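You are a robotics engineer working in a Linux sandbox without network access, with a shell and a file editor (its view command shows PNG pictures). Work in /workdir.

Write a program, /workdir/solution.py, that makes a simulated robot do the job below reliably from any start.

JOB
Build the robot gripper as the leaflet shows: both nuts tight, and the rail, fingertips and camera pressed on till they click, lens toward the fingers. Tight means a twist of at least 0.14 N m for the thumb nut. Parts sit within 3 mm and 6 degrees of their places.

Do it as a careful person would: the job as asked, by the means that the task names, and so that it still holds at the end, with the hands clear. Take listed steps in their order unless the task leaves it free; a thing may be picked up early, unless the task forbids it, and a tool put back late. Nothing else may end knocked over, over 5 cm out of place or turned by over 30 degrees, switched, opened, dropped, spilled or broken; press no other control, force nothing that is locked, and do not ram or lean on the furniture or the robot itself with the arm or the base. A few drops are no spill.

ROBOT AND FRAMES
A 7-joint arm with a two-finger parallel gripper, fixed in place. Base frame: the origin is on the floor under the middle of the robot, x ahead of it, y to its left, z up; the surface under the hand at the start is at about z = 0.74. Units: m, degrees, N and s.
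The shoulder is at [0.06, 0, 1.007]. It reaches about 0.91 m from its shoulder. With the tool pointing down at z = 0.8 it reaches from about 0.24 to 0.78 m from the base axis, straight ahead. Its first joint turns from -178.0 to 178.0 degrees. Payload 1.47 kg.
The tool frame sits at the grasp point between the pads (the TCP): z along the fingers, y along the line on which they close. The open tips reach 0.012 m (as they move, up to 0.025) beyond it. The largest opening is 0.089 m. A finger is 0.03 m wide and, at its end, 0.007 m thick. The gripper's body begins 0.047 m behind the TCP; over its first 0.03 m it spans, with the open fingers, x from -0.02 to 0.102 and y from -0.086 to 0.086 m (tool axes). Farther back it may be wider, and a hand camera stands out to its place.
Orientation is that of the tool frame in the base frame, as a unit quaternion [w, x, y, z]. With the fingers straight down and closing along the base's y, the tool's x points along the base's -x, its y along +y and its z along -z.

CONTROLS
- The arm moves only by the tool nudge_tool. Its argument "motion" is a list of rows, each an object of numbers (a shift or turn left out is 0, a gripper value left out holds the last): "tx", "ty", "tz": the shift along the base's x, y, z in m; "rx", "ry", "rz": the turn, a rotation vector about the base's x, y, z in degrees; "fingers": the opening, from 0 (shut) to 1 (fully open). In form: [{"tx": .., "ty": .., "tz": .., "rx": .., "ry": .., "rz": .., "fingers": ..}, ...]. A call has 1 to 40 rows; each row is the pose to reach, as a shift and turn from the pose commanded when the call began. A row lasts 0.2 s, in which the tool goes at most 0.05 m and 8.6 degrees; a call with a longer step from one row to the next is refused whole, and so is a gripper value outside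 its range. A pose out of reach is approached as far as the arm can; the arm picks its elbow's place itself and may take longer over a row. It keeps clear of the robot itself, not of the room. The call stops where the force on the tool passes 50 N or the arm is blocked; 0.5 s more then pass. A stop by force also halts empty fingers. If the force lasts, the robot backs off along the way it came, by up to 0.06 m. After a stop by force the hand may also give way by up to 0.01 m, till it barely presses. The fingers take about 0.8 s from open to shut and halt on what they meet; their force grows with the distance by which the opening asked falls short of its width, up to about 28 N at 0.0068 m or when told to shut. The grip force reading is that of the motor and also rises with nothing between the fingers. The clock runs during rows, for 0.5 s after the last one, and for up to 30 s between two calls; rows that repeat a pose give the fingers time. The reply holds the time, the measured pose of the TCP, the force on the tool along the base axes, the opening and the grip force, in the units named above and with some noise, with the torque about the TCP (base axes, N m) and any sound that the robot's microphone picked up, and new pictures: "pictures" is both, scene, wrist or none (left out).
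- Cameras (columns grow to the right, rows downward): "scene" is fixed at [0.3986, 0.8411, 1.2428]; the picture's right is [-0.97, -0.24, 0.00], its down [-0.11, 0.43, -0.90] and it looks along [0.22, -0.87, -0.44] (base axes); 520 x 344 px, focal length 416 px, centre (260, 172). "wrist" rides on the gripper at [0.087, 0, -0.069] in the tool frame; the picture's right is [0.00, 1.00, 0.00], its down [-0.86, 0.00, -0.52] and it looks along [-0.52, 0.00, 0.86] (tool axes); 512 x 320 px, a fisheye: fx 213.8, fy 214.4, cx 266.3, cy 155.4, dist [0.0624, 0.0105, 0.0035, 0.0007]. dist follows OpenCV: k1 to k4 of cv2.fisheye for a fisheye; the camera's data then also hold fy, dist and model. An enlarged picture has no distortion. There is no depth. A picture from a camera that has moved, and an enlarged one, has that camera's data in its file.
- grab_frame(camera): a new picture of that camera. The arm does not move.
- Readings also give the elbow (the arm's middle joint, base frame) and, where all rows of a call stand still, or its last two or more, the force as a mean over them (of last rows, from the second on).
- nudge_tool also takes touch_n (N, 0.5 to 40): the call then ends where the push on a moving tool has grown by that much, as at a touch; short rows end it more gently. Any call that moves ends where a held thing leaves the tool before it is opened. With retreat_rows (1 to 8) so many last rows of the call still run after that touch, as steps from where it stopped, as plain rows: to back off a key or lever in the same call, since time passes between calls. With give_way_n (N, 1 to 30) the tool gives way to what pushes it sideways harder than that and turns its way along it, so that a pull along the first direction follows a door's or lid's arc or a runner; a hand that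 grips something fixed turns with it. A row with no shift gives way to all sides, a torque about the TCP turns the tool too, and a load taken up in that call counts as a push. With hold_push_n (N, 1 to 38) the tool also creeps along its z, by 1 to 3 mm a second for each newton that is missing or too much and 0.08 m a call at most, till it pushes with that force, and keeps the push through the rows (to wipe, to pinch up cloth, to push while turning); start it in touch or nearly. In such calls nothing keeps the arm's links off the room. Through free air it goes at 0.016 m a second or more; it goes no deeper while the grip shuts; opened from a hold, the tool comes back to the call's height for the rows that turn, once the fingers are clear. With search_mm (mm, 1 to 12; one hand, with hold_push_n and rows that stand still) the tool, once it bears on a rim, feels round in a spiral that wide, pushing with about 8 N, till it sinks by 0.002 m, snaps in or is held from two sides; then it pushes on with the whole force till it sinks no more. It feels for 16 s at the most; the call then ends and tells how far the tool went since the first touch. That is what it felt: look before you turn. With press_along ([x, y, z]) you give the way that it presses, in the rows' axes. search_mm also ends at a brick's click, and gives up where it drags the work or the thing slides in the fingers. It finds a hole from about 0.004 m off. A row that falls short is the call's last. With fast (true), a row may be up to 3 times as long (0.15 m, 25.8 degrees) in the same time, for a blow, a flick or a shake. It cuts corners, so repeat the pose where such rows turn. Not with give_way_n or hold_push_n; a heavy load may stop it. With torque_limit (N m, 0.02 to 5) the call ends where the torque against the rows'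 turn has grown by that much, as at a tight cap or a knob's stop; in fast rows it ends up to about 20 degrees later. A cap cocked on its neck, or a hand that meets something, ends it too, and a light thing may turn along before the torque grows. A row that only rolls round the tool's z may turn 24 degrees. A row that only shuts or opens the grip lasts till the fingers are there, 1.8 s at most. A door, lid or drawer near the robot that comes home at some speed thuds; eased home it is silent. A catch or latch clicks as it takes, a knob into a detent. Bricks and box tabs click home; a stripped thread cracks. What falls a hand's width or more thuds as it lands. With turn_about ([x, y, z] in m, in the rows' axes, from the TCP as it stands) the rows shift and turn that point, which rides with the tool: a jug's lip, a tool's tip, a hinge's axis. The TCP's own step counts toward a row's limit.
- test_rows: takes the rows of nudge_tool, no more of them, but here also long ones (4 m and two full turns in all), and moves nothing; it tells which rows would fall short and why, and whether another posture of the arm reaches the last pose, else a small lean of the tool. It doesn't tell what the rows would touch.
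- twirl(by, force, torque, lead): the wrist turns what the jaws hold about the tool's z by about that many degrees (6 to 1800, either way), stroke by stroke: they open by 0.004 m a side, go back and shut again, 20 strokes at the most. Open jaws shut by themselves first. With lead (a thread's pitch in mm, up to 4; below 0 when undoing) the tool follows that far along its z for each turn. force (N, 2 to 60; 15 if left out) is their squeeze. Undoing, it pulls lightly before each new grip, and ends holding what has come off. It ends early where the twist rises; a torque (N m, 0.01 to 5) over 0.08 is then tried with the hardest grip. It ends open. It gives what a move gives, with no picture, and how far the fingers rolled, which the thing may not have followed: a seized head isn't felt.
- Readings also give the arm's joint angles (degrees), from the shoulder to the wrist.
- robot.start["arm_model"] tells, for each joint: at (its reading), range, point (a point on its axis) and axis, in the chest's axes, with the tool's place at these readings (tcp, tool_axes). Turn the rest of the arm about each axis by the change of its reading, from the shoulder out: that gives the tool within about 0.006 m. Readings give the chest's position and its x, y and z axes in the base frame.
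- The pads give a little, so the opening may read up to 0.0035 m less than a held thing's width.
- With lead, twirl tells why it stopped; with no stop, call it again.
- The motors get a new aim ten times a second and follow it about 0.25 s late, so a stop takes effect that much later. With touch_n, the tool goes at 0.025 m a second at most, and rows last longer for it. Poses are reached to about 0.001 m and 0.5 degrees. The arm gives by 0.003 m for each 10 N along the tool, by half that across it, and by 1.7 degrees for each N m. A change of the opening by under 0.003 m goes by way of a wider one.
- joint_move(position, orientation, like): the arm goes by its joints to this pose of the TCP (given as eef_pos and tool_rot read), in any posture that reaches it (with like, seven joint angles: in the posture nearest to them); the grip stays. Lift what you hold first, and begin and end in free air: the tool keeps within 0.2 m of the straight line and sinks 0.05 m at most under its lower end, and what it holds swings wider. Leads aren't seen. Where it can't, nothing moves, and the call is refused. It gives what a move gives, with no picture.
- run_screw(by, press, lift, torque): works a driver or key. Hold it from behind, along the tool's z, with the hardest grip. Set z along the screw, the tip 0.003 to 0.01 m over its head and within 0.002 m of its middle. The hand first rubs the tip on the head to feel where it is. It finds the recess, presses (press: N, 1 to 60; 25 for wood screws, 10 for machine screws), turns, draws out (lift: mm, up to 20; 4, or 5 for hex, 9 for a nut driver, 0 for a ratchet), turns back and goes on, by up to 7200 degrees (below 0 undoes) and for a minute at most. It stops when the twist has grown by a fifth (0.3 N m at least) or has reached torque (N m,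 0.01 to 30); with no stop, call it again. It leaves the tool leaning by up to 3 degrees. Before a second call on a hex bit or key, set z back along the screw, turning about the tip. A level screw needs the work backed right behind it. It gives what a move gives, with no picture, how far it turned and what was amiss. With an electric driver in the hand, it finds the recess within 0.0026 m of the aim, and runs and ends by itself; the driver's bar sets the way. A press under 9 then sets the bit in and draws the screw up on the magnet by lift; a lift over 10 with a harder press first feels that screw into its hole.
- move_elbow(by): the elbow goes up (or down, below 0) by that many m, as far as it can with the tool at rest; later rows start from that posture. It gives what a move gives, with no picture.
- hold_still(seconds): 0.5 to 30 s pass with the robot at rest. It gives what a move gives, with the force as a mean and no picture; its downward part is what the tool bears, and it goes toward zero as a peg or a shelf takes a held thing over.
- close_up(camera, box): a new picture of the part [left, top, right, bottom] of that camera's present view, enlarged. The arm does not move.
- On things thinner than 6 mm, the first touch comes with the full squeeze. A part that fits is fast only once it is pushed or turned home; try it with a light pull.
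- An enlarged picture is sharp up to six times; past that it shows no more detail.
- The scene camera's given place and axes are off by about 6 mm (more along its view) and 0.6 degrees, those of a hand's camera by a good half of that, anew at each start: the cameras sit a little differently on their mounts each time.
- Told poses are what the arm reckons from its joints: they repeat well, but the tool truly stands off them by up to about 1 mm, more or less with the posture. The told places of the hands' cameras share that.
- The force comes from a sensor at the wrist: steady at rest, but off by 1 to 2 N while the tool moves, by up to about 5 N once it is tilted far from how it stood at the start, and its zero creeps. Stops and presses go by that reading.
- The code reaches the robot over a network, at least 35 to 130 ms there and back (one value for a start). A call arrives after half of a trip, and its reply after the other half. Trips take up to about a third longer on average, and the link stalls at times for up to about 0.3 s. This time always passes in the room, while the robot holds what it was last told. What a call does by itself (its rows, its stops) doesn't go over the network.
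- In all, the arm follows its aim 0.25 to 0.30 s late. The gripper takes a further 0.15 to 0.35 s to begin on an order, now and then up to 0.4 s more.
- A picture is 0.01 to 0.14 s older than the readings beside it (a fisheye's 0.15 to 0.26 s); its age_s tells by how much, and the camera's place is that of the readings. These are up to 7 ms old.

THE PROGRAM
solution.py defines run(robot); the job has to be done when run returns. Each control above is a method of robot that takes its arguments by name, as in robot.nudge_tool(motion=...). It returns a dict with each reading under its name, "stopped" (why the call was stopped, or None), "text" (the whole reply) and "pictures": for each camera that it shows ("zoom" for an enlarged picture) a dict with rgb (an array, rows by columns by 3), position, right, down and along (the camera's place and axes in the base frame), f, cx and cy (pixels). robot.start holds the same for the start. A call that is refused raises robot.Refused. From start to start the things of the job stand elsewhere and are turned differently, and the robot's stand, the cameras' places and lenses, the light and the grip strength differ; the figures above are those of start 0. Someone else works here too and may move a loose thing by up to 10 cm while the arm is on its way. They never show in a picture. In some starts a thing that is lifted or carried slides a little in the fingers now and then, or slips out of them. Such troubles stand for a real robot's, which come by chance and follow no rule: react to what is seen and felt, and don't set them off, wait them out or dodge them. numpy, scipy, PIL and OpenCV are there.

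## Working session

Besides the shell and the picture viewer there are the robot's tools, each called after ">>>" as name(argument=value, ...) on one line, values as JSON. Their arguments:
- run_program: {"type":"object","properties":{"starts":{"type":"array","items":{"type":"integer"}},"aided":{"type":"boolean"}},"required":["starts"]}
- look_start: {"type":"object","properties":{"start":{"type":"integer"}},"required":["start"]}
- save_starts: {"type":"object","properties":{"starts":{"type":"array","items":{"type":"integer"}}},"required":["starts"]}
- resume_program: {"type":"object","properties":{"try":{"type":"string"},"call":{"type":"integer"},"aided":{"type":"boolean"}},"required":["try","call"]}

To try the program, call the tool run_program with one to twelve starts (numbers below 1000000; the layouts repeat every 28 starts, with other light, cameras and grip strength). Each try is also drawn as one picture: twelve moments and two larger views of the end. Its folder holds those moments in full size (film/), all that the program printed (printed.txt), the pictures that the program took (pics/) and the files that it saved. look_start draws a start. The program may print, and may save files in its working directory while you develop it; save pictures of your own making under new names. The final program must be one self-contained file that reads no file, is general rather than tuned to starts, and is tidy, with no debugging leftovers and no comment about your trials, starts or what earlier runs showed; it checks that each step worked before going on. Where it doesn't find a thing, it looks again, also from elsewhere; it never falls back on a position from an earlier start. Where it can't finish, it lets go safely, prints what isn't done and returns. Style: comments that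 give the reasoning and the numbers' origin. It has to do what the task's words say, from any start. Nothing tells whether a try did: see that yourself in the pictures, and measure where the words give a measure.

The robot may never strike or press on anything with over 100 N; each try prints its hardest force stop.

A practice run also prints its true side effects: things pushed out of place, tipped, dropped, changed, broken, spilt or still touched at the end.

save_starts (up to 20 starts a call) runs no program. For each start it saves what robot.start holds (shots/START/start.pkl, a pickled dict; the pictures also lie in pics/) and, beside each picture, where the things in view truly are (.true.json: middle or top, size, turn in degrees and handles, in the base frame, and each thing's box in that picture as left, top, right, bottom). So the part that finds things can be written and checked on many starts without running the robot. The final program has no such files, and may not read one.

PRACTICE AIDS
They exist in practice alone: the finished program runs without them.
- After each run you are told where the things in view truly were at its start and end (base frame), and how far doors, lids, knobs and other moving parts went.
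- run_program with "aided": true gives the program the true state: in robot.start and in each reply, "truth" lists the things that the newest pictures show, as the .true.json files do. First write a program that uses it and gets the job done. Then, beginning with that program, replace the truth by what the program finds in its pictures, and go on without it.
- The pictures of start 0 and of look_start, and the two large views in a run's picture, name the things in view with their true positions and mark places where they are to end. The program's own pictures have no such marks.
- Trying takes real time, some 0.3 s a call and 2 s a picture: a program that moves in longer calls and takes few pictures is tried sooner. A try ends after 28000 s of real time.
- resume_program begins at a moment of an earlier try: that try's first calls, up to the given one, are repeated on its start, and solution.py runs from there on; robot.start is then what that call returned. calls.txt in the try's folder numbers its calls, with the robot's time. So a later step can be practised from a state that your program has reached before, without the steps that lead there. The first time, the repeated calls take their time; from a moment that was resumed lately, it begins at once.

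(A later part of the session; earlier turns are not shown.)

```bash
cd /workdir; cat src/g_find.py src/h_room.py
```

```text
# ---------------------------------------------------------------------------
# Finding things: colour gives the spot, the silhouette the turn, the edges the pose
# ---------------------------------------------------------------------------

# Each colour against the table's beside it, in log units: red, blue, and the range of brightness.
TINTS = {'red': (1.05, 0.03, -1.5, 0.3), 'orange': (0.69, -0.68, -1.3, 0.4), 'blue': (-0.25, 0.52, -1.8, 0.3),
         'yellow': (0.30, -1.27, -1.1, 0.4), 'brass': (0.33, -0.74, -1.2, 0.5), 'green': (-0.43, -0.38, -1.4, 0.3),
         'wood': (0.35, -0.31, -0.9, 0.5), 'black': (0.12, 0.10, -3.0, -0.5), 'slate': (0.10, 0.12, -0.8, 0.35),
         'grey': (0.10, 0.12, -0.9, 0.45), 'steel': (0.11, 0.09, -0.8, 0.8), 'white': (0.13, 0.06, -1.0, 1.0),
         'paper': (0.17, 0.01, -0.7, 1.0)}


def green_of(views):
    """The table's hue under this light: the commonest among the greener half of the pictures."""
    hues = np.vstack([hue(view.smooth(2.0)[::8, ::8]).reshape(-1, 2) for view in views])
    return commonest(hues[hues.sum(1) <= np.median(hues.sum(1))])


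class Scan:
    """A view at half size, with each pixel's colour taken against that of the table around it."""

    def __init__(self, view, green, gap):
        self.view, self.hand = view, (hand_shadow(gap), view.tool)
        log = cv2.resize(view.smooth(1.0), None, fx=0.5, fy=0.5, interpolation=cv2.INTER_AREA)
        image = np.dstack([hue(log), log.mean(-1)])
        self.size = np.array(image.shape[1::-1])
        self.ground = view.onto(np.indices(self.size).T * 2 + 0.5, TABLE_Z)
        back = inverse(view.tool)
        self.open = ~self.hand[0].hides(apply(back, self.ground.reshape(-1, 3)), apply(back, view.eye))
        self.open = self.open.reshape(image.shape[:2])
        bare = np.linalg.norm(image[..., :2] - green, axis=-1) < 0.08
        for _ in range(2):
            weight = cv2.erode((bare & self.open).astype(np.float32), np.ones((5, 5))) + 1e-6
            sums = np.dstack([image * weight[..., None], weight])
            sums = cv2.blur(cv2.blur(sums, (61, 61)), (61, 61)) + 0.01 * sums.mean((0, 1))
            self.tint = image - sums[..., :3] / sums[..., 3:]
            bare = (np.linalg.norm(self.tint[..., :2], axis=-1) < 0.06) & (np.abs(self.tint[..., 2]) < 0.7)
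        self.bare = bare & self.open

    def coloured(self, colour):
        """Where the colour shows. Shade takes up to 40 % off a hue's strength."""
        *own, dark, bright = TINTS[colour]
        own, hues = np.array(own), self.tint[..., :2]
        strength = np.clip(hues @ own / (own @ own), 0.6 if own @ own > 0.1 else 1, 1.1)
        near = np.linalg.norm(hues - strength[..., None] * own, axis=-1) < 0.075 + 0.08 * np.linalg.norm(own)
        return near & (self.tint[..., 2] > dark) & (self.tint[..., 2] < bright) & self.open & ~self.bare

    def silhouette(self, solid, T, corner=(0, 0), size=None, hollows=False):
        """A mask of the solid, or of those of its hollows that go right through it."""
        mask = np.zeros((self.size if size is None else size)[::-1], np.uint8)
        for prism in solid.prisms:
            if (prism.colour is None and prism.low == 0 and prism.high < 0.01) if hollows else prism.colour:
                pixels = (self.view.project(apply(T, prism.corners())) - 0.5) / 2 - corner
                cv2.fillConvexPoly(mask, cv2.convexHull((pixels * 8).astype(np.int32)), 1, shift=3)
        return mask

    def fill(self, kind, T):
        """Pixel counts: of the kind's colour, of bare table and in all, within the silhouette and just round it."""
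        mask = self.silhouette(kind, T)
        inside = cv2.erode(mask, np.ones((3, 3))) > self.silhouette(kind, T, hollows=True)
        ring = cv2.dilate(mask, np.ones((11, 11))) > cv2.dilate(mask, np.ones((5, 5)))
        fields = np.array([self.coloured(kind.colour), self.bare, self.open])
        return np.array([fields[:, inside].sum(1), fields[:, ring].sum(1)])

    def shows(self, kind, T):
        """The share of a thing that is in the picture and clear of the hand."""
        pixels = (self.view.project(apply(T, kind.points)) / 2).astype(int)
        x, y = pixels[self.view.within(pixels * 2)].T
        return self.open[y, x].sum() / len(pixels)

    def guesses(self, kind, rests, known, floor):
        """Rough poses for the kind at each patch of its colour that no known thing explains.

        floor tells the height at which a thing would lie at a given point, or None off the table.
        """
        mask = self.coloured(kind.colour)
        for other, T in known:
            if np.linalg.norm(np.subtract(TINTS[other.colour][:2], TINTS[kind.colour][:2])) < 0.6 or other is LEAFLET:
                mask &= cv2.dilate(self.silhouette(other, T), np.ones((3, 3))) == 0
        mask = cv2.morphologyEx(mask.astype(np.uint8), cv2.MORPH_OPEN, np.ones((3, 3)))
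        field = mask.astype(np.float32) - self.bare
        _, _, boxes, middles = cv2.connectedComponentsWithStats(mask)
        for (left, top, width, height, area), middle in zip(boxes[1:], middles[1:]):
            level = floor(self.view.onto(middle * 2 + 0.5, TABLE_Z + 0.01))
            if level is not None:
                patch = (np.array([left, top]), np.array([width, height]), area, middle)
                found = [g for rest in rests for g in self.turned(kind, shifted(rest, level * UP), patch, field)]
                found.sort(key=lambda g: -g[0])
                yield [T for score, T in found[:6 + 2 * len(rests)] if score > max(0.4, found[0][0] - 0.2)]

    def turned(self, kind, rest, patch, field):
        """For each turn of a resting kind, the place where its silhouette covers the patch best."""
        corner, extent, area, middle = patch
        height = apply(rest, kind.centre)[2]
        seed = self.view.onto(middle * 2 + 0.5, height)
        half = int(0.65 * self.view.f * kind.radius / ((seed - self.view.eye) @ self.view.camera[:3, 2])) + 4
        if half > 200:
            return
        middle, size = middle.round().astype(int), np.array([2 * half + 1] * 2)
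        slack = np.maximum(extent // 2, half // 2)
        around = cv2.warpAffine(field, np.c_[np.eye(2), half + slack - middle], size + 2 * slack, flags=cv2.INTER_NEAREST)
        upright = sum(np.allclose(rest[2, :3], (rest @ twin)[2, :3], atol=0.01) for twin in kind.twins)
        for yaw in np.arange(0, 360 / upright, 7.5 if kind.radius > 0.06 else 15):
            T = pose(turn('z', yaw)) @ rest
            T = shifted(T, seed - apply(T, kind.centre))
            inside = self.silhouette(kind, T, middle - half, size)
            if not 0.3 * inside.sum() < area < 8 * inside.sum():
                continue
            ring = cv2.dilate(inside, np.ones((7, 7))) - inside
            match = cv2.matchTemplate(around, inside - np.float32(0.4) * ring, cv2.TM_CCORR)
            _, best, _, where = cv2.minMaxLoc(match)
            there = self.view.onto((middle + where - slack) * 2 + 0.5, height)
            yield best / (inside.sum() + 0.4 * ring.sum()), shifted(T, there - seed)


def settled(views, kind, T, others, shift=8, reaches=(6, 4, 3, 2, 1.2, 1)):
    """Fit a thing that lies on a level surface of known height."""
    result = fit(views, [(kind, T)], pose(at=apply(T, kind.centre)), (shift, shift, 0.02, 0.02, 0.02, 1.5 * shift),
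                 reaches, others)
    return result.motion @ T, result


def merit(scans, kind, T, known):
    """How well the scans bear out a thing in this pose, from 0 to 1.

    Its edges must be there, its colour must fill it and not go on beyond it, and one scan must show most of it.
    """
    (own, bare, whole), (beyond, _, ring) = sum(scan.fill(kind, T) for scan in scans)
    fits = [settled([scan.view], kind, T, [scan.hand, *known], 2, (2, 1.2, 1))[1] for scan in scans]
    borne = sum(result.count for result in fits)
    if whole < 20 or borne < 12:
        return 0.0
    share = borne / sum(result.count / max(result.share, 1e-6) for result in fits)
    colour = min(1, (own - 2 * bare) / (0.8 * whole)) - max(0, 1.5 * beyond / ring - 0.15)
    return math.sqrt(share * max(0, colour)) * min(1, max(scan.shows(kind, T) for scan in scans) / 0.8)


def sightings(scans, kind, rests, known, floor):
    """The places where the scans show a thing of this kind, as (merit, pose), the best first."""
    found = []
    for scan in scans:
        for guesses in scan.guesses(kind, rests, known, floor):
            fits = [settled([scan.view], kind, T, [scan.hand]) for T in guesses]
            for T, result in sorted(fits, key=lambda f: -f[1].share * f[1].count ** 0.25)[:4]:
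                if result.share > 0.3 and not any(alike(kind, T, other) for _, other in found):
                    showing = [s for s in scans if s.shows(kind, T) > 0.2]
                    T, _ = settled([s.view for s in showing], kind, T, known, 3, (3, 2, 2))
                    found.append((merit(showing or [scan], kind, T, known), T))
    found.sort(key=lambda f: -f[0])
    return [f for k, f in enumerate(found) if all(apart(kind, f[1], T) > 0.6 * kind.radius for _, T in found[:k])]


def alike(kind, A, B):
    return apart(kind, A, B) < 0.003 and min(angle_between(A @ twin, B) for twin in kind.twins) < 8


def apart(kind, A, B):
    return np.linalg.norm(apply(A, kind.centre) - apply(B, kind.centre))


def table_points(scans):
    """Points of the table that the scans show bare."""
    patches = [cv2.erode(scan.bare.astype(np.uint8), np.ones((7, 7)))[::3, ::3] > 0 for scan in scans]
    return np.vstack([scan.ground[::3, ::3][patch] for scan, patch in zip(scans, patches)])[:, :2]


def leaflet_places(scans):
    """The leaflet's pose, from the longest straight border of paper and table that is no table edge.

    Where not all of its lower edge was seen, there is a pose for each end that it may have.
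    """
    border = []
    for scan in scans:
        paper = cv2.morphologyEx(scan.coloured('paper').astype(np.uint8), cv2.MORPH_OPEN, np.ones((2, 2)))
        table = cv2.morphologyEx(scan.bare.astype(np.uint8), cv2.MORPH_OPEN, np.ones((5, 5)))
        border.append(scan.ground[(paper > 0) & (cv2.dilate(table, np.ones((5, 5))) > 0)][:, :2])
    border = np.unique((np.vstack(border) / 0.003).round(), axis=0) * 0.003
    hull = ConvexHull(table_points(scans)).equations
    inner = border[(border @ hull[:, :2].T + hull[:, 2]).max(1) < -0.02]
    if len(inner) < 60:
        return []
    ways = np.array([turn('z', a)[:2, 0] for a in np.arange(-100, 100, 0.5)])
    bins = np.arange(0.5, 1.2, 0.003)
    votes = np.array([np.convolve(np.histogram(inner @ way, bins)[0], (1, 1, 1), 'same') for way in ways])
    k, n = np.unravel_index(votes.argmax(), votes.shape)
    back, along = ways[k], ways[k][::-1] * (1, -1)
    edge = border[np.abs(border @ back - bins[n] - 0.0015) < 0.005]
    marks = np.sort(edge @ along)
    held = np.searchsorted(marks, marks + 0.425) - np.arange(len(marks))
    first, last = marks[held.argmax()], marks[held.argmax() + held.max() - 1]
    if last - first < 0.15:
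        return []
    return [pose(turn('z', heading(along)), (*(back * np.median(edge @ back) + along * middle), TABLE_Z))
            for middle in (first + 0.21, last - 0.21)]


# ---------------------------------------------------------------------------
# Keeping clear of things
# ---------------------------------------------------------------------------

def box_points(boxes, spacing):
    """Points on the faces of boxes (mm), at most so far apart."""
    points = []
    for box in boxes:
        axes = [np.linspace(a, b, 1 + math.ceil((b - a) / spacing)) for a, b in box]
        grid = np.stack(np.meshgrid(*axes, indexing='ij'), -1).reshape(-1, 3)
        points.append(grid[(grid[..., None] == np.array(box)).any((1, 2))])
    return np.vstack(points) * MM


def swept_boxes(shut, wide):
    """The hand's boxes, grown to all that they pass through between two openings."""
    return [[[(min(a[0], b[0]), max(a[1], b[1])) for a, b in zip(*pair)] for pair in zip(*group)]
            for group in zip(hand_boxes(shut), hand_boxes(wide))]


@functools.cache
def hand_points(shut, wide):
    fingers, rest = swept_boxes(shut, wide)
    return box_points(fingers, 4), box_points(rest, 15)


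def forearm_points(tools):
    """Points along the wrist and the forearm, which are about 0.055 m thick around them.

    The wrist's bend may also hang straight below the hand's axis.
    """
    axis, wrist = tools[:, :3, 2], wrist_of(tools)
    back = tools[:, :3, 3] - HAND_LENGTH * axis
    hanging = back - WRIST_OFFSET * unit(UP - axis[:, 2:] * axis) * (axis[:, 2:] > -0.9)
    home = unit(SHOULDER - wrist)
    # The elbow stands above the line to the shoulder, by the triangle of forearm and upper arm.
    span = np.minimum(np.linalg.norm(SHOULDER - wrist, axis=1, keepdims=True), ARM_SPAN)
    cosine = np.clip((FOREARM ** 2 + span ** 2 - (ARM_SPAN - FOREARM) ** 2) / (2 * FOREARM * span), -1, 1)
    way = home * cosine + unit(UP - home[:, 2:] * home) * np.sqrt(1 - cosine ** 2)
    return np.stack([back, hanging, wrist, wrist + 0.07 * way, wrist + 0.14 * way, wrist + 0.21 * way], 1)


class Relief:
    """The height of whatever stands at each point of the table, on a grid of 1 mm.

    What is above the relief can also leave straight upward, so one test serves a pose and the way to it.
    """
    CORNER, SHAPE = np.array([-0.2, -1.1]), (1400, 2200)

    def __init__(self, things, table):
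        top = np.full(self.SHAPE, TABLE_Z, np.float32)
        for solid, T in things:
            for prism in solid.prisms:
                if prism.colour:
                    self.paint(top, prism, T)
        self.maps = {1: (cv2.dilate(top, np.ones((3, 3))), 1)}
        coarse = cv2.dilate(top, np.ones((5, 5)))[2::4, 2::4].copy()
        cells = self.CORNER + (np.moveaxis(np.indices(coarse.shape), 0, -1) + 0.5) * 4 * MM
        coarse[table.inside(cells, walls_only=True) < 0] = 2.0
        for margin in (8, 20, 56):
            brush = cv2.getStructuringElement(cv2.MORPH_ELLIPSE, (margin // 2 + 1,) * 2)
            self.maps[margin] = (cv2.dilate(coarse, brush), 4)

    def paint(self, top, prism, T):
        corners = apply(T, prism.corners())
        low = np.clip(((corners.min(0)[:2] - self.CORNER) / MM).astype(int), 0, self.SHAPE)
        high = np.clip(((corners.max(0)[:2] - self.CORNER) / MM).astype(int) + 1, 0, self.SHAPE)
        x, y = (self.CORNER[k] + (np.arange(low[k], high[k]) + 0.5) * MM for k in (0, 1))
        ceiling, floor = np.full((len(x), len(y)), np.inf), np.full((len(x), len(y)), -np.inf)
        faces = np.vstack([np.c_[prism.normals, 0 * prism.offsets], UP, -UP]) @ prism.frame @ T[:3, :3].T
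        for (a, b, c), d in zip(faces, (faces @ corners.T).max(1)):
            height = (d - a * x[:, None] - b * y) / (c if abs(c) > 1e-5 else 1e-5)
            if c > -1e-5:
                ceiling = np.minimum(ceiling, height)
            else:
                floor = np.maximum(floor, height)
        window = top[low[0]:high[0], low[1]:high[1]]
        window[...] = np.where(ceiling > floor, np.maximum(window, ceiling), window)

    def above(self, points, margin):
        """The least height of each row of points over what stands within margin (mm) of them."""
        grid, step = self.maps[margin]
        index = np.clip(((points[..., :2] - self.CORNER) / (step * MM)).astype(int), 0, np.array(grid.shape) - 1)
        return (points[..., 2] - grid[index[..., 0], index[..., 1]]).min(-1)

    def over(self, tools, points, margin):
        """The same for points that ride on the tool."""
        return self.above(points @ tools[:, :3, :3].transpose(0, 2, 1) + tools[:, None, :3, 3], margin)

    def spare(self, tools, shut, wide):
        """How much lower the hand could be: the fingers to the millimetre, the rest with 5 mm in hand."""
        fingers, rest = hand_points(shut, wide)
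        return np.minimum.reduce([self.over(tools, fingers, 1), self.over(tools, rest, 8) - 0.005,
                                  self.above(forearm_points(tools), 56) - 0.06])

    def route(self, start, goal, gap, load):
        """A way from polar numbers to a pose, as low as is safe, since a part that slips should not fall far.

        load holds points of what is carried, in the tool frame. Returns None if there is no such way.
        """
        end = polar(goal)
        count = 3 + int(np.abs((end - start) / (1.5, 0.015, 0.03, 4, 4, 6)).max())
        share = np.linspace(0, 1, count)[:, None]
        fingers, rest = hand_points(*[round(gap, 2)] * 2)
        points, ways = np.vstack([fingers[::3], rest, load]), []
        for dip in (0, 0.06, 0.13, 0.22):
            numbers = start + (end - start) * share
            numbers[:, 1] -= np.sin(math.pi * share[:, 0]) ** 0.7 * np.clip(numbers[:, 1] - 0.32, 0, dip)
            tools = np.array([from_polar(row) for row in numbers])
            need = 0.015 - np.minimum(self.over(tools, points, 20), self.above(forearm_points(tools), 56) - 0.055)
            steps = [np.linalg.norm(B[:3, 3] - A[:3, 3]) + 0.002 * angle_between(A, B) for A, B in zip(tools, tools[1:])]
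            marks = np.r_[0, np.cumsum(steps)]
            # Ramps of one in one, and a level stretch of 20 mm beyond each high place.
            ramps = np.maximum(0, np.abs(marks - marks[:, None]) - 0.02)
            tools[:, 2, 3] = (np.maximum(0, need) + tools[:, 2, 3] - ramps).max(1)
            short = max(0, 0.002 - spare_reach(tools).min())
            ways.append((tools[:, 2, 3].mean() + 0.2 * dip + 20 * short, short, tools))
        _, short, tools = min(ways, key=lambda way: way[0])
        return [*tools, goal] if short < 0.008 else None
```

```bash
cd /workdir; cat src/i_grasp.py src/j_scene.py
```

```text
# ---------------------------------------------------------------------------
# Grasps: which hold serves both where a part lies and where it is to go
# ---------------------------------------------------------------------------

# The fingers stand this much wider than a part while they go round it.
PLAY = 0.009
# Leaning further than this, the wrist would come down to the things on the table.
MOST_LEAN = 56


def struck(boxes, points, places):
    """For each of the places, whether the boxes (mm), shifted there, hold any of the points."""
    hit = np.zeros(len(places), bool)
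    for low, high in np.moveaxis(np.array(boxes) * MM, -1, 1) if len(places) else ():
        near = points[((points > low + places.min(0)) & (points < high + places.max(0))).all(1)] - places[:, None]
        hit |= ((near > low) & (near < high)).all(-1).any(-1)
    return hit


class Grasps:
    """All the ways to hold a kind: the tool's pose in the part's frame, the width held, and a cost."""

    def __init__(self, kind):
        rows = [row for grip in kind.grips for row in self.of_grip(kind, grip)]
        self.tools, self.widths, self.costs = (np.concatenate(column) for column in zip(*rows))

    @staticmethod
    def of_grip(kind, grip):
        width, face = round(grip.size[1], 4), grip.size[0] * grip.size[2]
        share = (np.arange(14) + 0.5) / 14 - 0.5
        patch = np.array([(u * grip.size[0], 0, v * grip.size[2]) for u in share for v in share])
        depth, side = np.array(list(itertools.product([*range(5, 12), *range(12, 38, 2)], (0, 6, -6, 12, -12)))).T * MM
        # The hand keeps 1 to 2 mm from the part, but for the pads' faces, which are meant to touch.
        fingers, rest = swept_boxes(width + 3.5 * MM, min(width + PLAY, FULL_GAP))
        boxes = [np.add(box, ((-1.2, 1.2), (-1, 1), (0, 2))) for box in fingers + rest]
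        points = apply(inverse(grip.frame), kind.points)
        for angle, flip in itertools.product(range(0, 360, 5), (0, 180)):
            rot = turn('y', angle) @ turn('z', flip)
            x, _, z = (patch @ rot).T
            tip = depth - np.abs(rot[:, 2]) @ (grip.size * (0.5, 0, 0.5))
            # A pad is 29 mm wide and 42 mm long, and its corners are round.
            ahead = tip[:, None] - 0.8 * MM - z
            aside = 14.5 * MM - np.abs(x - side[:, None])
            held = (ahead > 0) & (ahead < 42 * MM) & (aside > 0) & (ahead + aside > 2.5 * MM)
            area = held.mean(1) * face
            keep = np.flatnonzero(area > min(18e-6, 0.4 * face))
            places = np.c_[side, 0 * side, tip - tip_reach(width)][keep]
            tools = np.tile(grip.frame @ pose(rot), (len(keep), 1, 1))
            tools[:, :3, 3] += places @ (grip.frame[:3, :3] @ rot).T
            free = ~struck(boxes, points @ rot, places)
            middle = apply(grip.frame, held @ patch / np.maximum(1, held.sum(1))[:, None])
            lever = np.linalg.norm(middle - kind.weight_at, axis=1)
            cost = grip.cost + 2.5 * (1 - np.minimum(1, area / min(face, 300e-6))) ** 2 + 8 * lever + 40 * np.abs(side)
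            yield tools[free], np.full(free.sum(), width), (cost + 5 * depth)[keep][free]


grasps_of = functools.cache(Grasps)


def lean_of(tools):
    return np.degrees(np.arccos(np.clip(-tools[..., 2, 2], -1, 1)))


def strain(tools):
    """What these poses cost the arm; infinite where it can't take them."""
    _, radius, _, _, _, roll = np.moveaxis(polar(tools), -1, 0)
    lean, reach = lean_of(tools), spare_reach(tools)
    tucked = np.linalg.norm((wrist_of(tools) - SHOULDER)[..., :2], axis=-1)
    cost = (lean / 25) ** 2 + 0.02 * lean + (roll / 130) ** 4 + (roll / 250) ** 2
    cost += 40 * np.maximum(0, 0.03 - reach) + 15 * np.maximum(0, 0.22 - tucked)
    # The last joint turns 175 degrees either way; a sideways lean uses some of that.
    return np.where((reach > 0.006) & (tucked > 0.13) & (radius > 0.2) & (np.abs(roll) < 168 - 0.5 * lean), cost, np.inf)


def upright_ways(kind, places, lean):
    """For each place of a part and each grasp, whether the hand leans no further, and sideways by 37 degrees at most."""
    ups = places[:, 2, :3] @ grasps_of(kind).tools[:, :3, :3]
    return ((np.abs(ups[..., 1]) < 0.6) & (ups[..., 2] <= 1e-3 - math.cos(math.radians(lean)))).T


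def lying_ways(kind, rest):
    """The cost of each grasp of a part that lies on an empty table, wherever that is."""
    grasps = grasps_of(kind)
    costs = np.full(len(grasps.costs), np.inf)
    for place in rest @ np.array(kind.twins):
        for width in np.unique(grasps.widths):
            index = np.flatnonzero(upright_ways(kind, place[None], MOST_LEAN)[0] & (grasps.widths == width))
            tools = place @ grasps.tools[index]
            fingers, body = (box_points(boxes, 200) @ tools[:, 2, :3].T + tools[:, 2, 3]
                             for boxes in swept_boxes(width, min(width + PLAY, FULL_GAP)))
            free = (fingers.min(0) > 1.3 * MM) & (body.min(0) > 7 * MM)
            costs[index[free]] = np.minimum(costs[index[free]], (lean_of(tools[free]) / 25) ** 2)
    return costs


lying_ways_of = functools.cache(lambda kind: [lying_ways(kind, rest) for rest in kind.rests])


class Stance:
    """What each grasp costs with the part in a given pose. Clearance is tested only when asked for."""

    def __init__(self, kind, T, relief, lean=MOST_LEAN, only=None, skews=(0,)):
        self.grasps, self.relief = grasps_of(kind), relief
        # A skewed grasp comes at the part turned about the vertical; the closing pads swing it round.
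        middle = apply(T, kind.centre)
        self.places = np.array([twisted(T @ twin, np.radians([0, 0, 0, 0, 0, skew]), middle)
                                for skew in skews for twin in kind.twins])
        self.skews = np.repeat(np.abs(skews), len(kind.twins))
        self.play = PLAY + 2 * kind.radius * np.sin(np.radians(self.skews))
        ways = upright_ways(kind, self.places, lean)
        place, grasp = np.nonzero(ways if only is None else ways & only)
        self.costs = np.full(ways.shape, np.inf)
        tools = self.places[place] @ self.grasps.tools[grasp]
        # A first, cheap test: the fingertips' corners must be above the table.
        tips = np.array([tip_reach(width) for width in np.unique(self.grasps.widths)])
        tips = tips[np.searchsorted(np.unique(self.grasps.widths), self.grasps.widths[grasp])]
        lowest = tools[:, 2, 3] + tips * tools[:, 2, 2] - 0.016 * np.abs(tools[:, 2, 0]) - self.floor(T, kind)
        keep = (lowest > 1.2 * MM) & (self.grasps.widths[grasp] + self.play[place] < FULL_GAP + 0.004)
        if keep.any():
            self.costs[place[keep], grasp[keep]] = strain(tools[keep]) + 0.1 * self.skews[place[keep]]
        self.tested = np.zeros(len(self.grasps.costs), bool)
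        self.level = min(self.floor(T, kind) - TABLE_Z, 0.002)

    @staticmethod
    def floor(T, kind):
        return apply(T, kind.corners)[:, 2].min()

    def place(self, grasp):
        return self.places[self.costs[:, grasp].argmin()]

    def tool(self, grasp):
        return self.place(grasp) @ self.grasps.tools[grasp]

    def opening(self, grasp):
        return min(FULL_GAP, self.grasps.widths[grasp] + self.play[self.costs[:, grasp].argmin()])

    def test(self, index):
        """Test the hand's clearance in these grasps, at the part and 40 mm back along the fingers."""
        index = index[~self.tested[index]]
        self.tested[index] = True
        place, grasp = np.nonzero(np.isfinite(self.costs[:, index]))
        grasp = index[grasp]
        openings = np.c_[self.grasps.widths[grasp], np.minimum(FULL_GAP, self.grasps.widths[grasp] + self.play[place])]
        for pair in np.unique(openings, axis=0):
            alike_rows = np.flatnonzero((openings == pair).all(1))
            for rows in np.array_split(alike_rows, 1 + len(alike_rows) // 300):
                tools = self.places[place[rows]] @ self.grasps.tools[grasp[rows]]
                # The relief's table is the nominal one; the part's own underside tells the true height.
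                tools[:, 2, 3] -= self.level * (self.level < 0.002)
                spare = np.minimum(self.relief.spare(tools, *pair), self.relief.spare(tools @ at(z=-40), *pair))
                self.costs[place[rows], grasp[rows]] += np.where(spare > 0.9 * MM, 0, np.inf)


def best_grasps(stances, extra=0.0, limit=math.inf):
    """The cheapest grasp under the limit that serves in all the stances, and its cost; both as lists of one or none."""
    base = stances[0].grasps.costs + extra
    for batch in itertools.count(1):
        total = base + sum(stance.costs.min(0) for stance in stances)
        order = np.flatnonzero(total < limit)
        order = order[np.argsort(total[order])]
        tested = np.logical_and.reduce([stance.tested[order] for stance in stances])
        if tested[:1].all():
            return order[:1], total[order[:1]]
        for stance in stances:
            stance.test(order[~tested][:min(20 * batch, 300)])


# ---------------------------------------------------------------------------
# What is where on the table
# ---------------------------------------------------------------------------

KIT = {FOOT: 1, RACK: 1, RAIL: 1, HOUSING: 1, FINGER: 2, LINK: 2, CRANK: 1, POST: 1, SERVO: 1, SLIDER: 2,
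       CAMERA: 1, FINGERTIP: 2, NUT: 2}
# Large things are sought first, so that small ones of a like colour aren't sought within them.
# Kinds of one tier compete for what they both resemble.
TIERS = ((FOOT, RACK), (RAIL, HOUSING, FINGER, LINK, CRANK, POST, SERVO), (SLIDER, CAMERA, FINGERTIP, NUT))
# True parts score about 0.75 to 0.95, and things that only resemble them about 0.5.
SURE = 0.62
# From close by, 0.75 to 1 of a part's edges are borne out, and about 0.3 where it is not.
SEEN = 0.58


class Thing:
    def __init__(self, kind, T):
        self.kind, self.pose, self.built = kind, T, False
        # Whether it lies flat on a surface of known height, and the grasps of it that have failed.
        self.level, self.failed = True, []
        # While it is held: its pose in the tool frame and the fingers' gap.
        self.hold = self.width = None

    @property
    def middle(self):
        return apply(self.pose, self.kind.centre)

    @property
    def corners(self):
        return apply(self.pose, self.kind.corners)


class Scene:
    """The things on the table, and the looking that keeps their places true."""

    def __init__(self, arm, pictures):
        self.arm, self.table = arm, Table(pictures)
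        self.things, self.held, self.green, self.calibrated = [], None, None, False
        # Where things were last known to be that are now missing.
        self.hints = np.zeros((0, 3))
        # Places that seemed bare, but where a part could not be set down.
        self.blocked = []
        self.cells = np.array(list(itertools.product(np.arange(0, 1.05, 0.02), np.arange(-1, 1, 0.02), [TABLE_Z])))

    def of(self, kind):
        return [thing for thing in self.things if thing.kind is kind]

    def shapes(self, *without):
        if self.held:
            self.held.pose = self.arm.tool @ self.held.hold
        return [(thing.kind, thing.pose) for thing in self.things if thing not in without]

    def relief(self, *without):
        return Relief(self.shapes(self.held, *without), self.table)

    def missing(self):
        return [kind for kind, count in KIT.items() if len(self.of(kind)) < count]

    def loose(self):
        return [thing for thing in self.things if thing.kind.grips and not thing.built and thing is not self.held]

    def around(self, *things):
        """All that may hide these things from the hand camera."""
        return [(hand_shadow(self.arm.gap), self.arm.tool), *self.shapes(*things)]

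    def travel(self, goal, gap=None):
        """Go to a pose in free air, round and over the things. The gap is set on the way."""
        arm, held = self.arm, self.held
        load = apply(held.hold, held.kind.points[::4]) if held else np.zeros((0, 3))
        for _ in range(2):
            arm.raise_elbow()
            path = self.relief().route(arm.numbers(), goal, max(arm.gap, gap or 0), load)
            if path is None:
                raise Trouble('there is no free way for the hand')
            arrived = arm.follow(path, gap, 0.8 if held else 1.0)
            self.check_hold(path)
            if not arrived:
                raise Trouble(f'the arm was {arm.reply["stopped"]}')
            if math.dist(arm.tool[:3, 3], goal[:3, 3]) < 0.004 and angle_between(arm.tool, goal) < 2:
                return
        raise Trouble('the arm fell short of its goal')

    def check_hold(self, path=()):
        """Make sure that a held part is still there; if not, it lies near the last stretch of the path."""
        arm, held = self.arm, self.held
        if held and (arm.gap < held.width - 0.0045 or 'left the tool' in str(arm.reply['stopped'])):
            trail = [(T @ held.hold)[:3, 3] for T in [arm.tool, *path] if math.dist(T[:3, 3], arm.tool[:3, 3]) < 0.08]
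            self.lose(held, trail)
            raise Trouble(f'the {held.kind.name} left the fingers')

    def locate(self, thing):
        """Measure a loose thing's pose from where the hand hovers. If it isn't there, it counts as missing."""
        kind = thing.kind
        view = self.arm.look(thing.corners, 130)
        longest = np.argmax((kind.high - kind.low) * np.linalg.norm(thing.pose[:2, :3], axis=0))
        frame = pose(turn('z', heading(thing.pose[:3, longest])), thing.middle)
        spin = 0.02 if kind is NUT and abs(thing.pose[2, 2]) > 0.9 else 5
        doubt = (4, 4, 0.02, 0.02, 0.02, spin) if thing.level else (3, 3, 1.5, 4, 4, spin)
        result = wide_fit([view], [(kind, thing.pose)], frame, doubt, self.around(thing))
        if result.share < SEEN:
            self.lose(thing, [thing.middle])
            raise Trouble(f'the {kind.name} is not where it was')
        thing.pose = result.motion @ thing.pose

    def lose(self, thing, places):
        self.things.remove(thing)
        self.hints = np.vstack([self.hints, places])
        if thing is self.held:
            self.held = None

    def scan(self, view):
        return Scan(view, self.green, self.arm.gap)

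    def floor(self, point):
        """The height at which a loose part would lie here: on the table, the foot or the rack."""
        for thing in self.of(FOOT) + self.of(RACK):
            plate = thing.kind.prisms[0]
            if plate.contains(apply(inverse(thing.pose), [[*point[:2], thing.pose[2, 3] + 5 * MM]]))[0]:
                return thing.pose[2, 3] + plate.high
        return TABLE_Z if self.table.inside(point) > 0.025 else None

    def candidates(self, scans, kind, any_way):
        if kind is POST and self.of(RACK):
            # The rack hides the post's lower end, so the post is sought in its slot first.
            slots = [self.of(RACK)[0].pose @ POST_IN_RACK @ at(yaw=yaw) for yaw in (0, 180)]
            poses = [settled([s.view for s in scans], POST, T, self.shapes(), 1, (3, 2, 1.5))[0] for T in slots]
            found = [(merit(scans, POST, T, self.shapes()), T) for T in poses]
            if max(score for score, _ in found) > SURE:
                return found
        rests = kind.rests if any_way and kind not in (FOOT, RACK) else [kind.usual]
        return sightings(scans, kind, rests, self.shapes(), self.floor)

    def detect(self, scans, any_way):
        """Add those of the missing things that the scans show: laid out as usual, or lying in any way."""
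        for tier in TIERS:
            found = [(score, Thing(kind, T)) for kind in tier if kind in self.missing()
                     for score, T in self.candidates(scans, kind, any_way)]
            for score, new in sorted(found, key=lambda f: -f[0]):
                free = all(np.linalg.norm(new.middle - thing.middle) > 0.014 for thing in self.things)
                if score > SURE and free and new.kind in self.missing():
                    self.things.append(new)

    def overview(self, interest):
        """Take a picture from high up, from where it shows most of the cells of interest; they count less after it."""
        arm, here = self.arm, self.arm.numbers()
        middle = np.array([arm.lens['cx'], 105])
        best = []
        # Leaning by 18 degrees, the upper part of the camera's picture looks straight down from 0.3 m.
        for bearing, (radius, lean) in itertools.product(range(-84, 85, 6), ((0.3, 18), (0.42, 18), (0.55, 18), (0.67, 20), (0.7, 28))):
            tool = from_polar((bearing, radius, 0.978, lean, 0, 0))
            if self.table.inside(apply(tool, [[0, 0, 0], [0.108, 0, -0.06]]), walls_only=True).min() > 0.11:
                pixels = fisheye_pixels(arm.lens, apply(inverse(tool @ arm.mount), self.cells))
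                shown = np.clip((92 - np.abs(pixels - middle + (0, 8)).max(1)) / 20, 0, 1)
                way = abs(bearing - here[0]) / 60 + abs(radius - here[1])
                best.append((interest @ shown / (1 + 0.35 * way), tool, shown))
        _, tool, shown = max(best, key=lambda b: b[0])
        interest *= 1 - 0.9 * shown
        self.travel(tool, None if self.held else FULL_GAP)
        if not self.calibrated:
            x = arm.lens['cx']
            mount, share = mount_from_fingers([arm.zoom([x + a, 165, x + a + 120, 285]) for a in (-140, 20)], arm.gap)
            if share > 0.8:
                arm.mount, self.calibrated = mount, True
        return arm.zoom([*(middle - 105), *(middle + 105)])

    def open_cells(self):
        """The cells where a part could lie within the arm's reach."""
        radius = np.linalg.norm((self.cells - SHOULDER)[:, :2], axis=1)
        free = (self.table.inside(self.cells) > 0.03) & (radius > 0.22) & (radius < 0.9)
        for leaflet in self.of(LEAFLET):
            x, y, _ = apply(inverse(leaflet.pose), self.cells).T
            free &= (np.abs(x) > 0.21) | (y < 0)
        return free

    def survey(self):
        """Find all the things, looking on from other places while any is missing."""
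        # Parts are seldom laid out at the very edge, so that is looked at last.
        interest = np.clip(self.table.inside(self.cells) / 0.15, 0.2, 1) ** 2
        views = []
        for _ in range(24):
            wanted = interest * self.open_cells()
            views.append(self.overview(wanted))
            interest = np.where(self.open_cells(), wanted, interest)
            if wanted.sum() < 0.3 * self.open_cells().sum() and self.calibrated:
                self.green = green_of(views)
                for view in views:
                    view.place(self.arm.mount)
                scans = [self.scan(view) for view in views]
                self.table.widen(table_points(scans))
                self.things = [Thing(LEAFLET, T) for T in leaflet_places(scans)]
                self.detect(scans, any_way=False)
                if len(views) > 14:
                    self.detect(scans, any_way=True)
                if not self.missing() and (self.of(LEAFLET) or len(views) > 14):
                    return

    def search(self):
        """Look for the missing things, first where they were last and then ever further away."""
        hints = self.hints if len(self.hints) else self.arm.tool[None, :3, 3]
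        distance = np.linalg.norm(self.cells[:, None, :2] - hints[:, :2], axis=2).min(1)
        interest = self.open_cells() * (np.exp(-(distance / 0.09) ** 2) + 0.03 / (1 + (distance / 0.2) ** 2))
        scans = []
        while self.missing() and len(scans) < 12:
            scans.append(self.scan(self.overview(interest)))
            self.review(scans[-1])
            self.detect(scans[-3:], any_way=True)
        self.hints = self.hints[:0]

    def review(self, scan):
        """Strike out loose things where the scan shows bare table in their place."""
        for thing in self.loose():
            _, bare, whole = scan.fill(thing.kind, thing.pose)[0]
            if whole > 60 and bare > 0.3 * whole:
                self.lose(thing, [thing.middle])
```

```bash
cd /workdir; cat src/k_plan.py src/l_steps.py src/m_work.py
```

```text
# ---------------------------------------------------------------------------
# Planning a part's way to its seat: at once, or set down for a better hold
# ---------------------------------------------------------------------------

# What it costs to set a part down and take it anew, in the units of the grasps' costs.
REGRASP = 3.0

# The tool's pose and opening at the part, the part's pose in the tool frame, and the width held. The part goes
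# to a stop on the table or, without one, to its seat; twin is the like turn in which it arrives there.
Move = collections.namedtuple('Move', 'cost thing tool opening hold width stop twin')
# The shut fingers' pose behind a part, and the pull that brings it nearer.
Drag = collections.namedtuple('Drag', 'cost thing tool pull')


def move_of(cost, thing, here, grasp, stop=None, twin=None):
    return Move(cost, thing, here.tool(grasp), here.opening(grasp), inverse(here.grasps.tools[grasp]),
                here.grasps.widths[grasp], stop, twin)


def stop_costs(kind):
    """The cost of setting a part down in each of its rests; one that topples easily costs more."""
    return np.array([REGRASP + 8 / kind.steadiness(rest[:3, :3]) for rest in kind.rests])


def onward_costs(kind, seated):
    """For each rest and each grasp: what the way on to the seat costs once the part is lifted from that rest."""
    lying, own = np.array(lying_ways_of(kind)), grasps_of(kind).costs
    onward = np.tile(seated, (len(lying), 1))
    for _ in range(3):
        through = lying + (stop_costs(kind) + (own + lying + onward).min(1))[:, None]
        onward = np.array([np.minimum(seated, np.delete(through, k, 0).min(0)) for k in range(len(lying))])
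    return onward


def free_spots(scene, relief, thing):
    """Bare places for a part, well within reach: roomy ones near its way to the foot first."""
    cells = scene.cells[scene.open_cells() & (scene.table.inside(scene.cells) > thing.kind.radius + 0.03)]
    grid, step = relief.maps[8]
    room = cv2.distanceTransform((grid < TABLE_Z + MM).astype(np.uint8), cv2.DIST_L2, 5) * step * MM
    room = room[tuple(((cells[:, :2] - relief.CORNER) / (step * MM)).astype(int).T)] - thing.kind.radius
    radius = np.linalg.norm((cells - SHOULDER)[:, :2], axis=1)
    way = sum(np.linalg.norm((cells - other.middle)[:, :2], axis=1) for other in (thing, *scene.of(FOOT)))
    cost = way + 12 * np.maximum(0, 0.05 - room) + 5 * np.maximum(0, np.abs(radius - 0.46) - 0.08)
    spots = []
    for k in np.argsort(cost):
        if room[k] > 0.004 and 0.28 < radius[k] < 0.68 and all(math.dist(cells[k], p) > 0.07 for p in spots + scene.blocked):
            spots.append(cells[k])
    return spots


def staged_moves(scene, relief, thing, here, seated):
    """Moves that set the part down where it can be taken for its seat, or at least nearer to that."""
    kind, own = thing.kind, here.grasps.costs
    lying, onward = np.array(lying_ways_of(kind)), onward_costs(kind, seated)
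    hopes = (own + here.costs.min(0) + lying).min(1) + stop_costs(kind) + (own + lying + onward).min(1)
    best, spots = math.inf, free_spots(scene, relief, thing)[:14]
    for k in np.argsort(hopes):
        useful = np.isfinite(lying[k]) & (np.isfinite(here.costs.min(0)) | np.isfinite(onward[k]))
        upright = sum(np.allclose(kind.rests[k][2, :3], (kind.rests[k] @ twin)[2, :3], atol=0.01) for twin in kind.twins)
        for count, spot in enumerate(spots):
            if hopes[k] + 0.4 * count >= best:
                break
            for yaw in np.arange(0, 360 / upright, 30) + heading(spot - SHOULDER):
                T = pose(turn('z', yaw), spot) @ kind.rests[k]
                stop = Stance(kind, T, relief, only=useful)
                grasps, costs = best_grasps([here, stop], limit=best - stop_costs(kind)[k])
                if len(grasps):
                    cost = costs[0] + stop_costs(kind)[k] + 0.1 * count
                    _, further = best_grasps([stop], onward[k], limit=best - cost)
                    if len(further):
                        best = cost + further[0]
                        yield move_of(best, thing, here, grasps[0], stop.place(grasps[0]))


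def stances_of(thing, relief):
    """The ways to take a part where it is: first square to it, then ever more askew."""
    grasps = grasps_of(thing.kind)
    for skews in ((0,), (12, -12), (24, -24)):
        here = Stance(thing.kind, thing.pose, relief, skews=skews)
        for tool in thing.failed:
            like = ((grasps.tools[:, :3, :3] * tool[:3, :3]).sum((1, 2)) > 2.9)
            here.costs += 2.0 * (like & (np.linalg.norm(grasps.tools[:, :3, 3] - tool[:3, 3], axis=1) < 0.008))
        here.test(np.flatnonzero(np.isfinite(here.costs.min(0))))
        yield here


def can_take(thing, relief):
    return any(len(best_grasps([Stance(thing.kind, thing.pose, relief, skews=(skew,))])[0]) for skew in (0, 12, -12))


def plan_move(scene, thing, seat, lean, haste=0.0, ahead=None):
    """The next move for a part, or None. Haste makes a further stop dearer.

    With ahead, the shapes that will be built before its turn comes, the part is only moved to a stop.
    """
    kind, relief = thing.kind, scene.relief(thing)
    later = Relief(scene.shapes(thing) + ahead, scene.table) if ahead else relief
    there = Stance(kind, seat, later, lean)
    there.test(np.flatnonzero(np.isfinite(there.costs.min(0))))
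    for here in stances_of(thing, relief):
        grasps, costs = best_grasps([here, there]) if ahead is None and not here.skews.any() else ([], [])
        moves = [move_of(cost - haste, thing, here, grasp, twin=inverse(seat) @ there.place(grasp))
                 for grasp, cost in zip(grasps, costs)]
        least = (here.grasps.costs + here.costs.min(0)).min() + (there.grasps.costs + there.costs.min(0)).min()
        if not moves or moves[0].cost > least + REGRASP:
            moves += staged_moves(scene, later, thing, here, there.costs.min(0))
        if moves:
            return min(moves, key=lambda move: move.cost)
    return None


def plan_drag(scene, thing):
    """A pull that brings a part 25 mm or more nearer, with the shut fingers behind it or in its hole; or None."""
    kind, relief = thing.kind, scene.relief(thing)
    weight, body = apply(thing.pose, kind.weight_at), apply(thing.pose, kind.points[::3])
    fingers = box_points([np.add(box, [(-2, 2)] * 3) for box in hand_boxes(0)[0]], 3)
    corner, radius = np.array([-0.016, 0, tip_reach(0)]), math.dist(weight[:2], SHOULDER[:2])
    marks, drags = np.arange(0, 0.16, 0.003)[:, None], []
    for veer, facing, lean in itertools.product(range(-60, 61, 15), (0, 0.5, 1), (0, 15, 30, 38, 46, 54)):
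        outward = heading(weight - SHOULDER)
        pull = -turn('z', outward + veer)[:, 0]
        rot = turn('z', outward + facing * veer) @ turn('y', -lean) @ DOWN
        first = pose(rot, np.r_[weight[:2], TABLE_Z + 0.0025] - rot @ corner)
        for back in marks[:, 0]:
            tool = shifted(first, -back * pull)
            if not kind.occupies(apply(inverse(thing.pose) @ tool, fingers)).any():
                break
        tools = np.array([shifted(tool, way) for way in marks * pull])
        free = np.isfinite(strain(tools)) & (relief.spare(tools, 0, 0) > MM)
        free &= relief.above(body + (marks * pull)[:, None], 8) > -0.002
        if free[0]:
            length = marks[np.argmin(np.r_[free, False]) - 1, 0]
            # With the tool upright the arm reaches 0.72 m from its shoulder; to 0.66 m is near enough.
            gain = radius - max(0.66, math.dist((weight + length * pull)[:2], SHOULDER[:2]))
            if gain > 0.025:
                length = min(length, 0.015 + (radius - 0.66) / math.cos(math.radians(veer)))
                drags.append(Drag(strain(tool[None])[0] + abs(veer) / 60 - 60 * gain, thing, tool, length * pull))
    return min(drags, key=lambda drag: drag.cost, default=None)


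def plan_rest(scene, thing):
    """A place on the table for a part as it is held now, or None."""
    kind, relief = thing.kind, scene.relief(thing)
    width, found = round(thing.width, 3), []
    rests = [(rest @ twin, cost + (rest is not kind.usual)) for rest, cost in zip(kind.rests, stop_costs(kind))
             for twin in kind.twins[:4] if lean_of(rest @ twin @ inverse(thing.hold)) < MOST_LEAN + 5]
    for (count, spot), (rest, cost) in itertools.product(enumerate(free_spots(scene, relief, thing)[:10]), rests):
        places = np.array([pose(turn('z', yaw), spot) @ rest for yaw in range(0, 360, 30)])
        tools = places @ inverse(thing.hold)
        # After a slide the fingers may reach lower than the part; a fall of 5 mm does it no harm.
        costs = strain(tools) + np.where(relief.spare(tools, width, width + PLAY) > -0.005, cost + 0.2 * count, np.inf)
        found += [(cost, place) for cost, place in zip(costs, places) if cost < np.inf]
    return min(found, key=lambda f: f[0], default=(0, None))[1]


# ---------------------------------------------------------------------------
# The leaflet's steps
# ---------------------------------------------------------------------------

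# Each part has its seat on a host (mm) and goes in by depth (mm); the hand may lean so far (degrees) there.
Step = collections.namedtuple('Step', 'name kind host seat depth lean')
# A link joins one of the crank's pins to a slider's; with the slider at x = 61 mm they are 46 mm apart, as its holes are.
CRANK_PIN, SLIDER_PIN = np.array([0, 18, 10]) * MM, np.array([-16, 8, 10]) * MM
STEPS = [
    Step('housing', HOUSING, 'foot', at(z=16), 16, 10),
    Step('first nut', NUT, 'foot', at(62, 0, 22), 10, 0),
    Step('second nut', NUT, 'foot', at(-62, 0, 22), 10, 0),
    Step('servo', SERVO, 'housing', at(z=6), 30, 10),
    Step('rail', RAIL, 'servo', at(z=30), 10, 10),
    Step('crank', CRANK, 'servo', at(z=40), 14, 10),
    Step('first slider', SLIDER, 'rail', at(60.7, 0, 10), 6, 10),
    Step('second slider', SLIDER, 'rail', at(-60.7, 0, 10, 180), 6, 10),
    Step('first link', LINK, 'first slider', None, 11, 10),
    Step('second link', LINK, 'second slider', None, 11, 10),
    Step('first finger', FINGER, 'first slider', at(10, 0, 10), 18, 50),
    Step('second finger', FINGER, 'second slider', at(10, 0, 10), 18, 50),
    Step('first fingertip', FINGERTIP, 'first finger', at(-13, 0, 66), 18, 10),
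    Step('second fingertip', FINGERTIP, 'second finger', at(-13, 0, 66), 18, 10),
    Step('post', POST, 'housing', at(0, 44, 6), 18, 30),
    Step('camera', CAMERA, 'post', at(0, 14, 82), 12, 10)]
CLICKING = (RAIL, FINGERTIP, CAMERA)

# How a seated part can be off its seat, with 0.3 to 0.6 mm of clearance: along x and y (mm), tilted, turned (degrees).
SLACK = {FOOT: (0.3, 0.3, 0.01, 0.15), HOUSING: (0.3, 0.3, 0.01, 0.2), NUT: (0.3, 0.3, 0.1, 0.01),
         SERVO: (0.3, 0.3, 0.2, 0.7), RAIL: (0.4, 0.4, 0.02, 0.7), CRANK: (0.3, 0.3, 0.05, 2),
         SLIDER: (1.5, 0.4, 0.05, 0.7), LINK: (0.7, 0.5, 0.1, 1), FINGER: (0.5, 0.3, 0.8, 1),
         FINGERTIP: (0.5, 0.5, 0.7, 1.5), POST: (0.2, 0.2, 1, 1), CAMERA: (0.7, 0.7, 1, 1.5)}


def link_pins(step, poses):
    """The two pins for a link: of the crank's two, the one on the same side as the slider's."""
    slider = apply(poses[step.host], SLIDER_PIN)
    return min(apply(poses['crank'], [CRANK_PIN * (1, s, 1) for s in SIDES]), key=lambda p: math.dist(p, slider)), slider


def seat_of(step, poses):
    """Where a step's part belongs, given the poses of the parts before it by their steps' names."""
    if step.kind is LINK:
        a, b = link_pins(step, poses)
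        return pose(turn('z', heading(b - a)), (a + b) / 2)
    return poses[step.host] @ step.seat


# ---------------------------------------------------------------------------
# Taking parts and setting them down
# ---------------------------------------------------------------------------

# From this far back along the fingers (mm) the camera sees a part past the fingertips.
HOVER = 55


class Handler:
    """Moves single parts about the table."""

    def __init__(self, robot):
        self.arm = Arm(robot)
        self.scene = Scene(self.arm, robot.start['pictures'])

    def approach(self, thing, tool, gap):
        """Hover, see where the part truly is, and bring the fingers to it. Returns the tool's pose aimed at."""
        arm, planned = self.arm, thing.pose
        self.scene.travel(tool @ at(z=-HOVER), gap)
        self.scene.locate(thing)
        if apart(thing.kind, planned, thing.pose) > 0.005 or angle_between(planned, thing.pose) > 6:
            raise Trouble(f'the {thing.kind.name} lies otherwise than it seemed')
        tool = thing.pose @ inverse(planned) @ tool
        arm.creep([tool @ at(z=-40), tool], 4, 4)
        if math.dist(arm.tool[:3, 3], tool[:3, 3]) > 0.002:
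            self.back_out(thing, tool, gap)
            raise Trouble(f'the fingers stopped short of the {thing.kind.name}')
        return tool

    def back_out(self, thing, tool, gap):
        """Give up a grasp, and see to it that the next try is another one."""
        thing.failed.append(inverse(thing.pose) @ tool)
        self.arm.grip(gap)
        self.arm.follow([self.arm.tool @ at(z=-40)], pace=0.5)

    def take(self, move):
        arm, thing = self.arm, move.thing
        planned = inverse(thing.pose) @ move.tool
        tool = self.approach(thing, move.tool, move.opening)
        arm.grip(0)
        # The pads give, so the gap may read up to 3.5 mm less than the width.
        if not -0.004 < arm.gap - move.width < 0.002:
            self.back_out(thing, thing.pose @ planned, move.opening)
            raise Trouble(f'the fingers did not close on the {thing.kind.name}')
        # The pads centre the part and square it up; within their plane it stays as it lay.
        off = inverse(arm.tool) @ tool
        thing.hold = pose(turn('y', math.degrees(rotvec(off[:3, :3])[1])), off[:3, 3] * (1, 0, 1)) @ move.hold
        thing.width, self.scene.held = arm.gap, thing
        # What stands in a slot or socket comes out straight up, and slowly.
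        sunk = -self.scene.relief().above(thing.corners, 1)
        if sunk > 0.003 and arm.creep([shifted(arm.tool, (min(sunk, 0.03) + 0.003) * UP)], 15):
            self.scene.check_hold()
            self.let_go()
            raise Trouble(f'the {thing.kind.name} is stuck')
        self.scene.check_hold()

    def held_corners(self):
        held = self.scene.held
        return apply(self.arm.tool @ held.hold, held.kind.corners)

    def measure_hold(self, view):
        """See how the part sits in the fingers.

        One picture tells its distance only to about 1 mm, so its depth in the fingers is left as the arm
        found it, unless the picture shows a slide of more than that.
        """
        arm, thing = self.arm, self.scene.held
        others = self.scene.around(thing)
        frame, group = arm.tool @ at(z=tip_reach(arm.gap) / MM - 8), [(thing.kind, thing.pose)]
        firm = fit([view], group, frame, (1, 0.2, 0.1, 0.2, 0.6, 0.3), (3, *FINE), others)
        slid = wide_fit([view], group, frame, (3, 0.2, 3, 0.4, 6, 0.6), others)
        differ = np.linalg.norm(apply(firm.motion, thing.corners) - apply(slid.motion, thing.corners), axis=1).mean()
        result = slid if slid.share > firm.share + (0.1 if differ < 1.8 * MM else -0.01) else firm
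        if result.share < SEEN:
            raise Trouble(f'the {thing.kind.name} does not sit in the fingers as it should')
        thing.hold = inverse(arm.tool) @ result.motion @ thing.pose

    def let_go(self):
        arm, thing = self.arm, self.scene.held
        thing.pose, self.scene.held = arm.tool @ thing.hold, None
        arm.grip(thing.width + PLAY)
        arm.follow([arm.tool @ at(z=-35)], pace=0.5)

    def set_down(self, place, look=True):
        scene, arm, thing = self.scene, self.arm, self.scene.held
        scene.travel(raised(place @ inverse(thing.hold), 14))
        if look:
            self.measure_hold(arm.look(self.held_corners(), 130))
        tool = place @ inverse(thing.hold)
        if not arm.creep([raised(tool, 14), raised(tool, 3)], 3, 2):
            arm.creep([raised(tool, -8)], 2, 0.6)
        scene.check_hold()
        if look and arm.tool[2, 3] - tool[2, 3] > 0.006:
            scene.blocked.append(np.r_[place[:2, 3], TABLE_Z])
            raise Trouble(f'the {thing.kind.name} met something where it was to be set down')
        self.let_go()
        thing.pose, thing.level = place, True

    def put_aside(self):
        """Free the hand after some trouble. If the part's hold is in doubt, it is set down by touch alone."""
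        scene = self.scene
        for look in (True, False):
            place = scene.held and plan_rest(scene, scene.held)
            try:
                if place is not None:
                    self.set_down(place, look)
            except Trouble as trouble:
                print(f'While setting a part down: {trouble}.')
        if scene.held:
            raise Trouble(f'there is no place to set the {scene.held.kind.name} down')

    def drag(self, drag):
        arm, thing = self.arm, drag.thing
        tool = self.approach(thing, drag.tool, 0)
        arm.creep([shifted(tool, drag.pull)], 10, 4)
        self.scene.lose(thing, [thing.middle + arm.tool[:3, 3] - tool[:3, 3]])
        clear = shifted(arm.tool, -0.003 * unit(drag.pull))
        arm.follow([clear, clear @ at(z=-40), raised(clear @ at(z=-40), 50)], pace=0.4)
```

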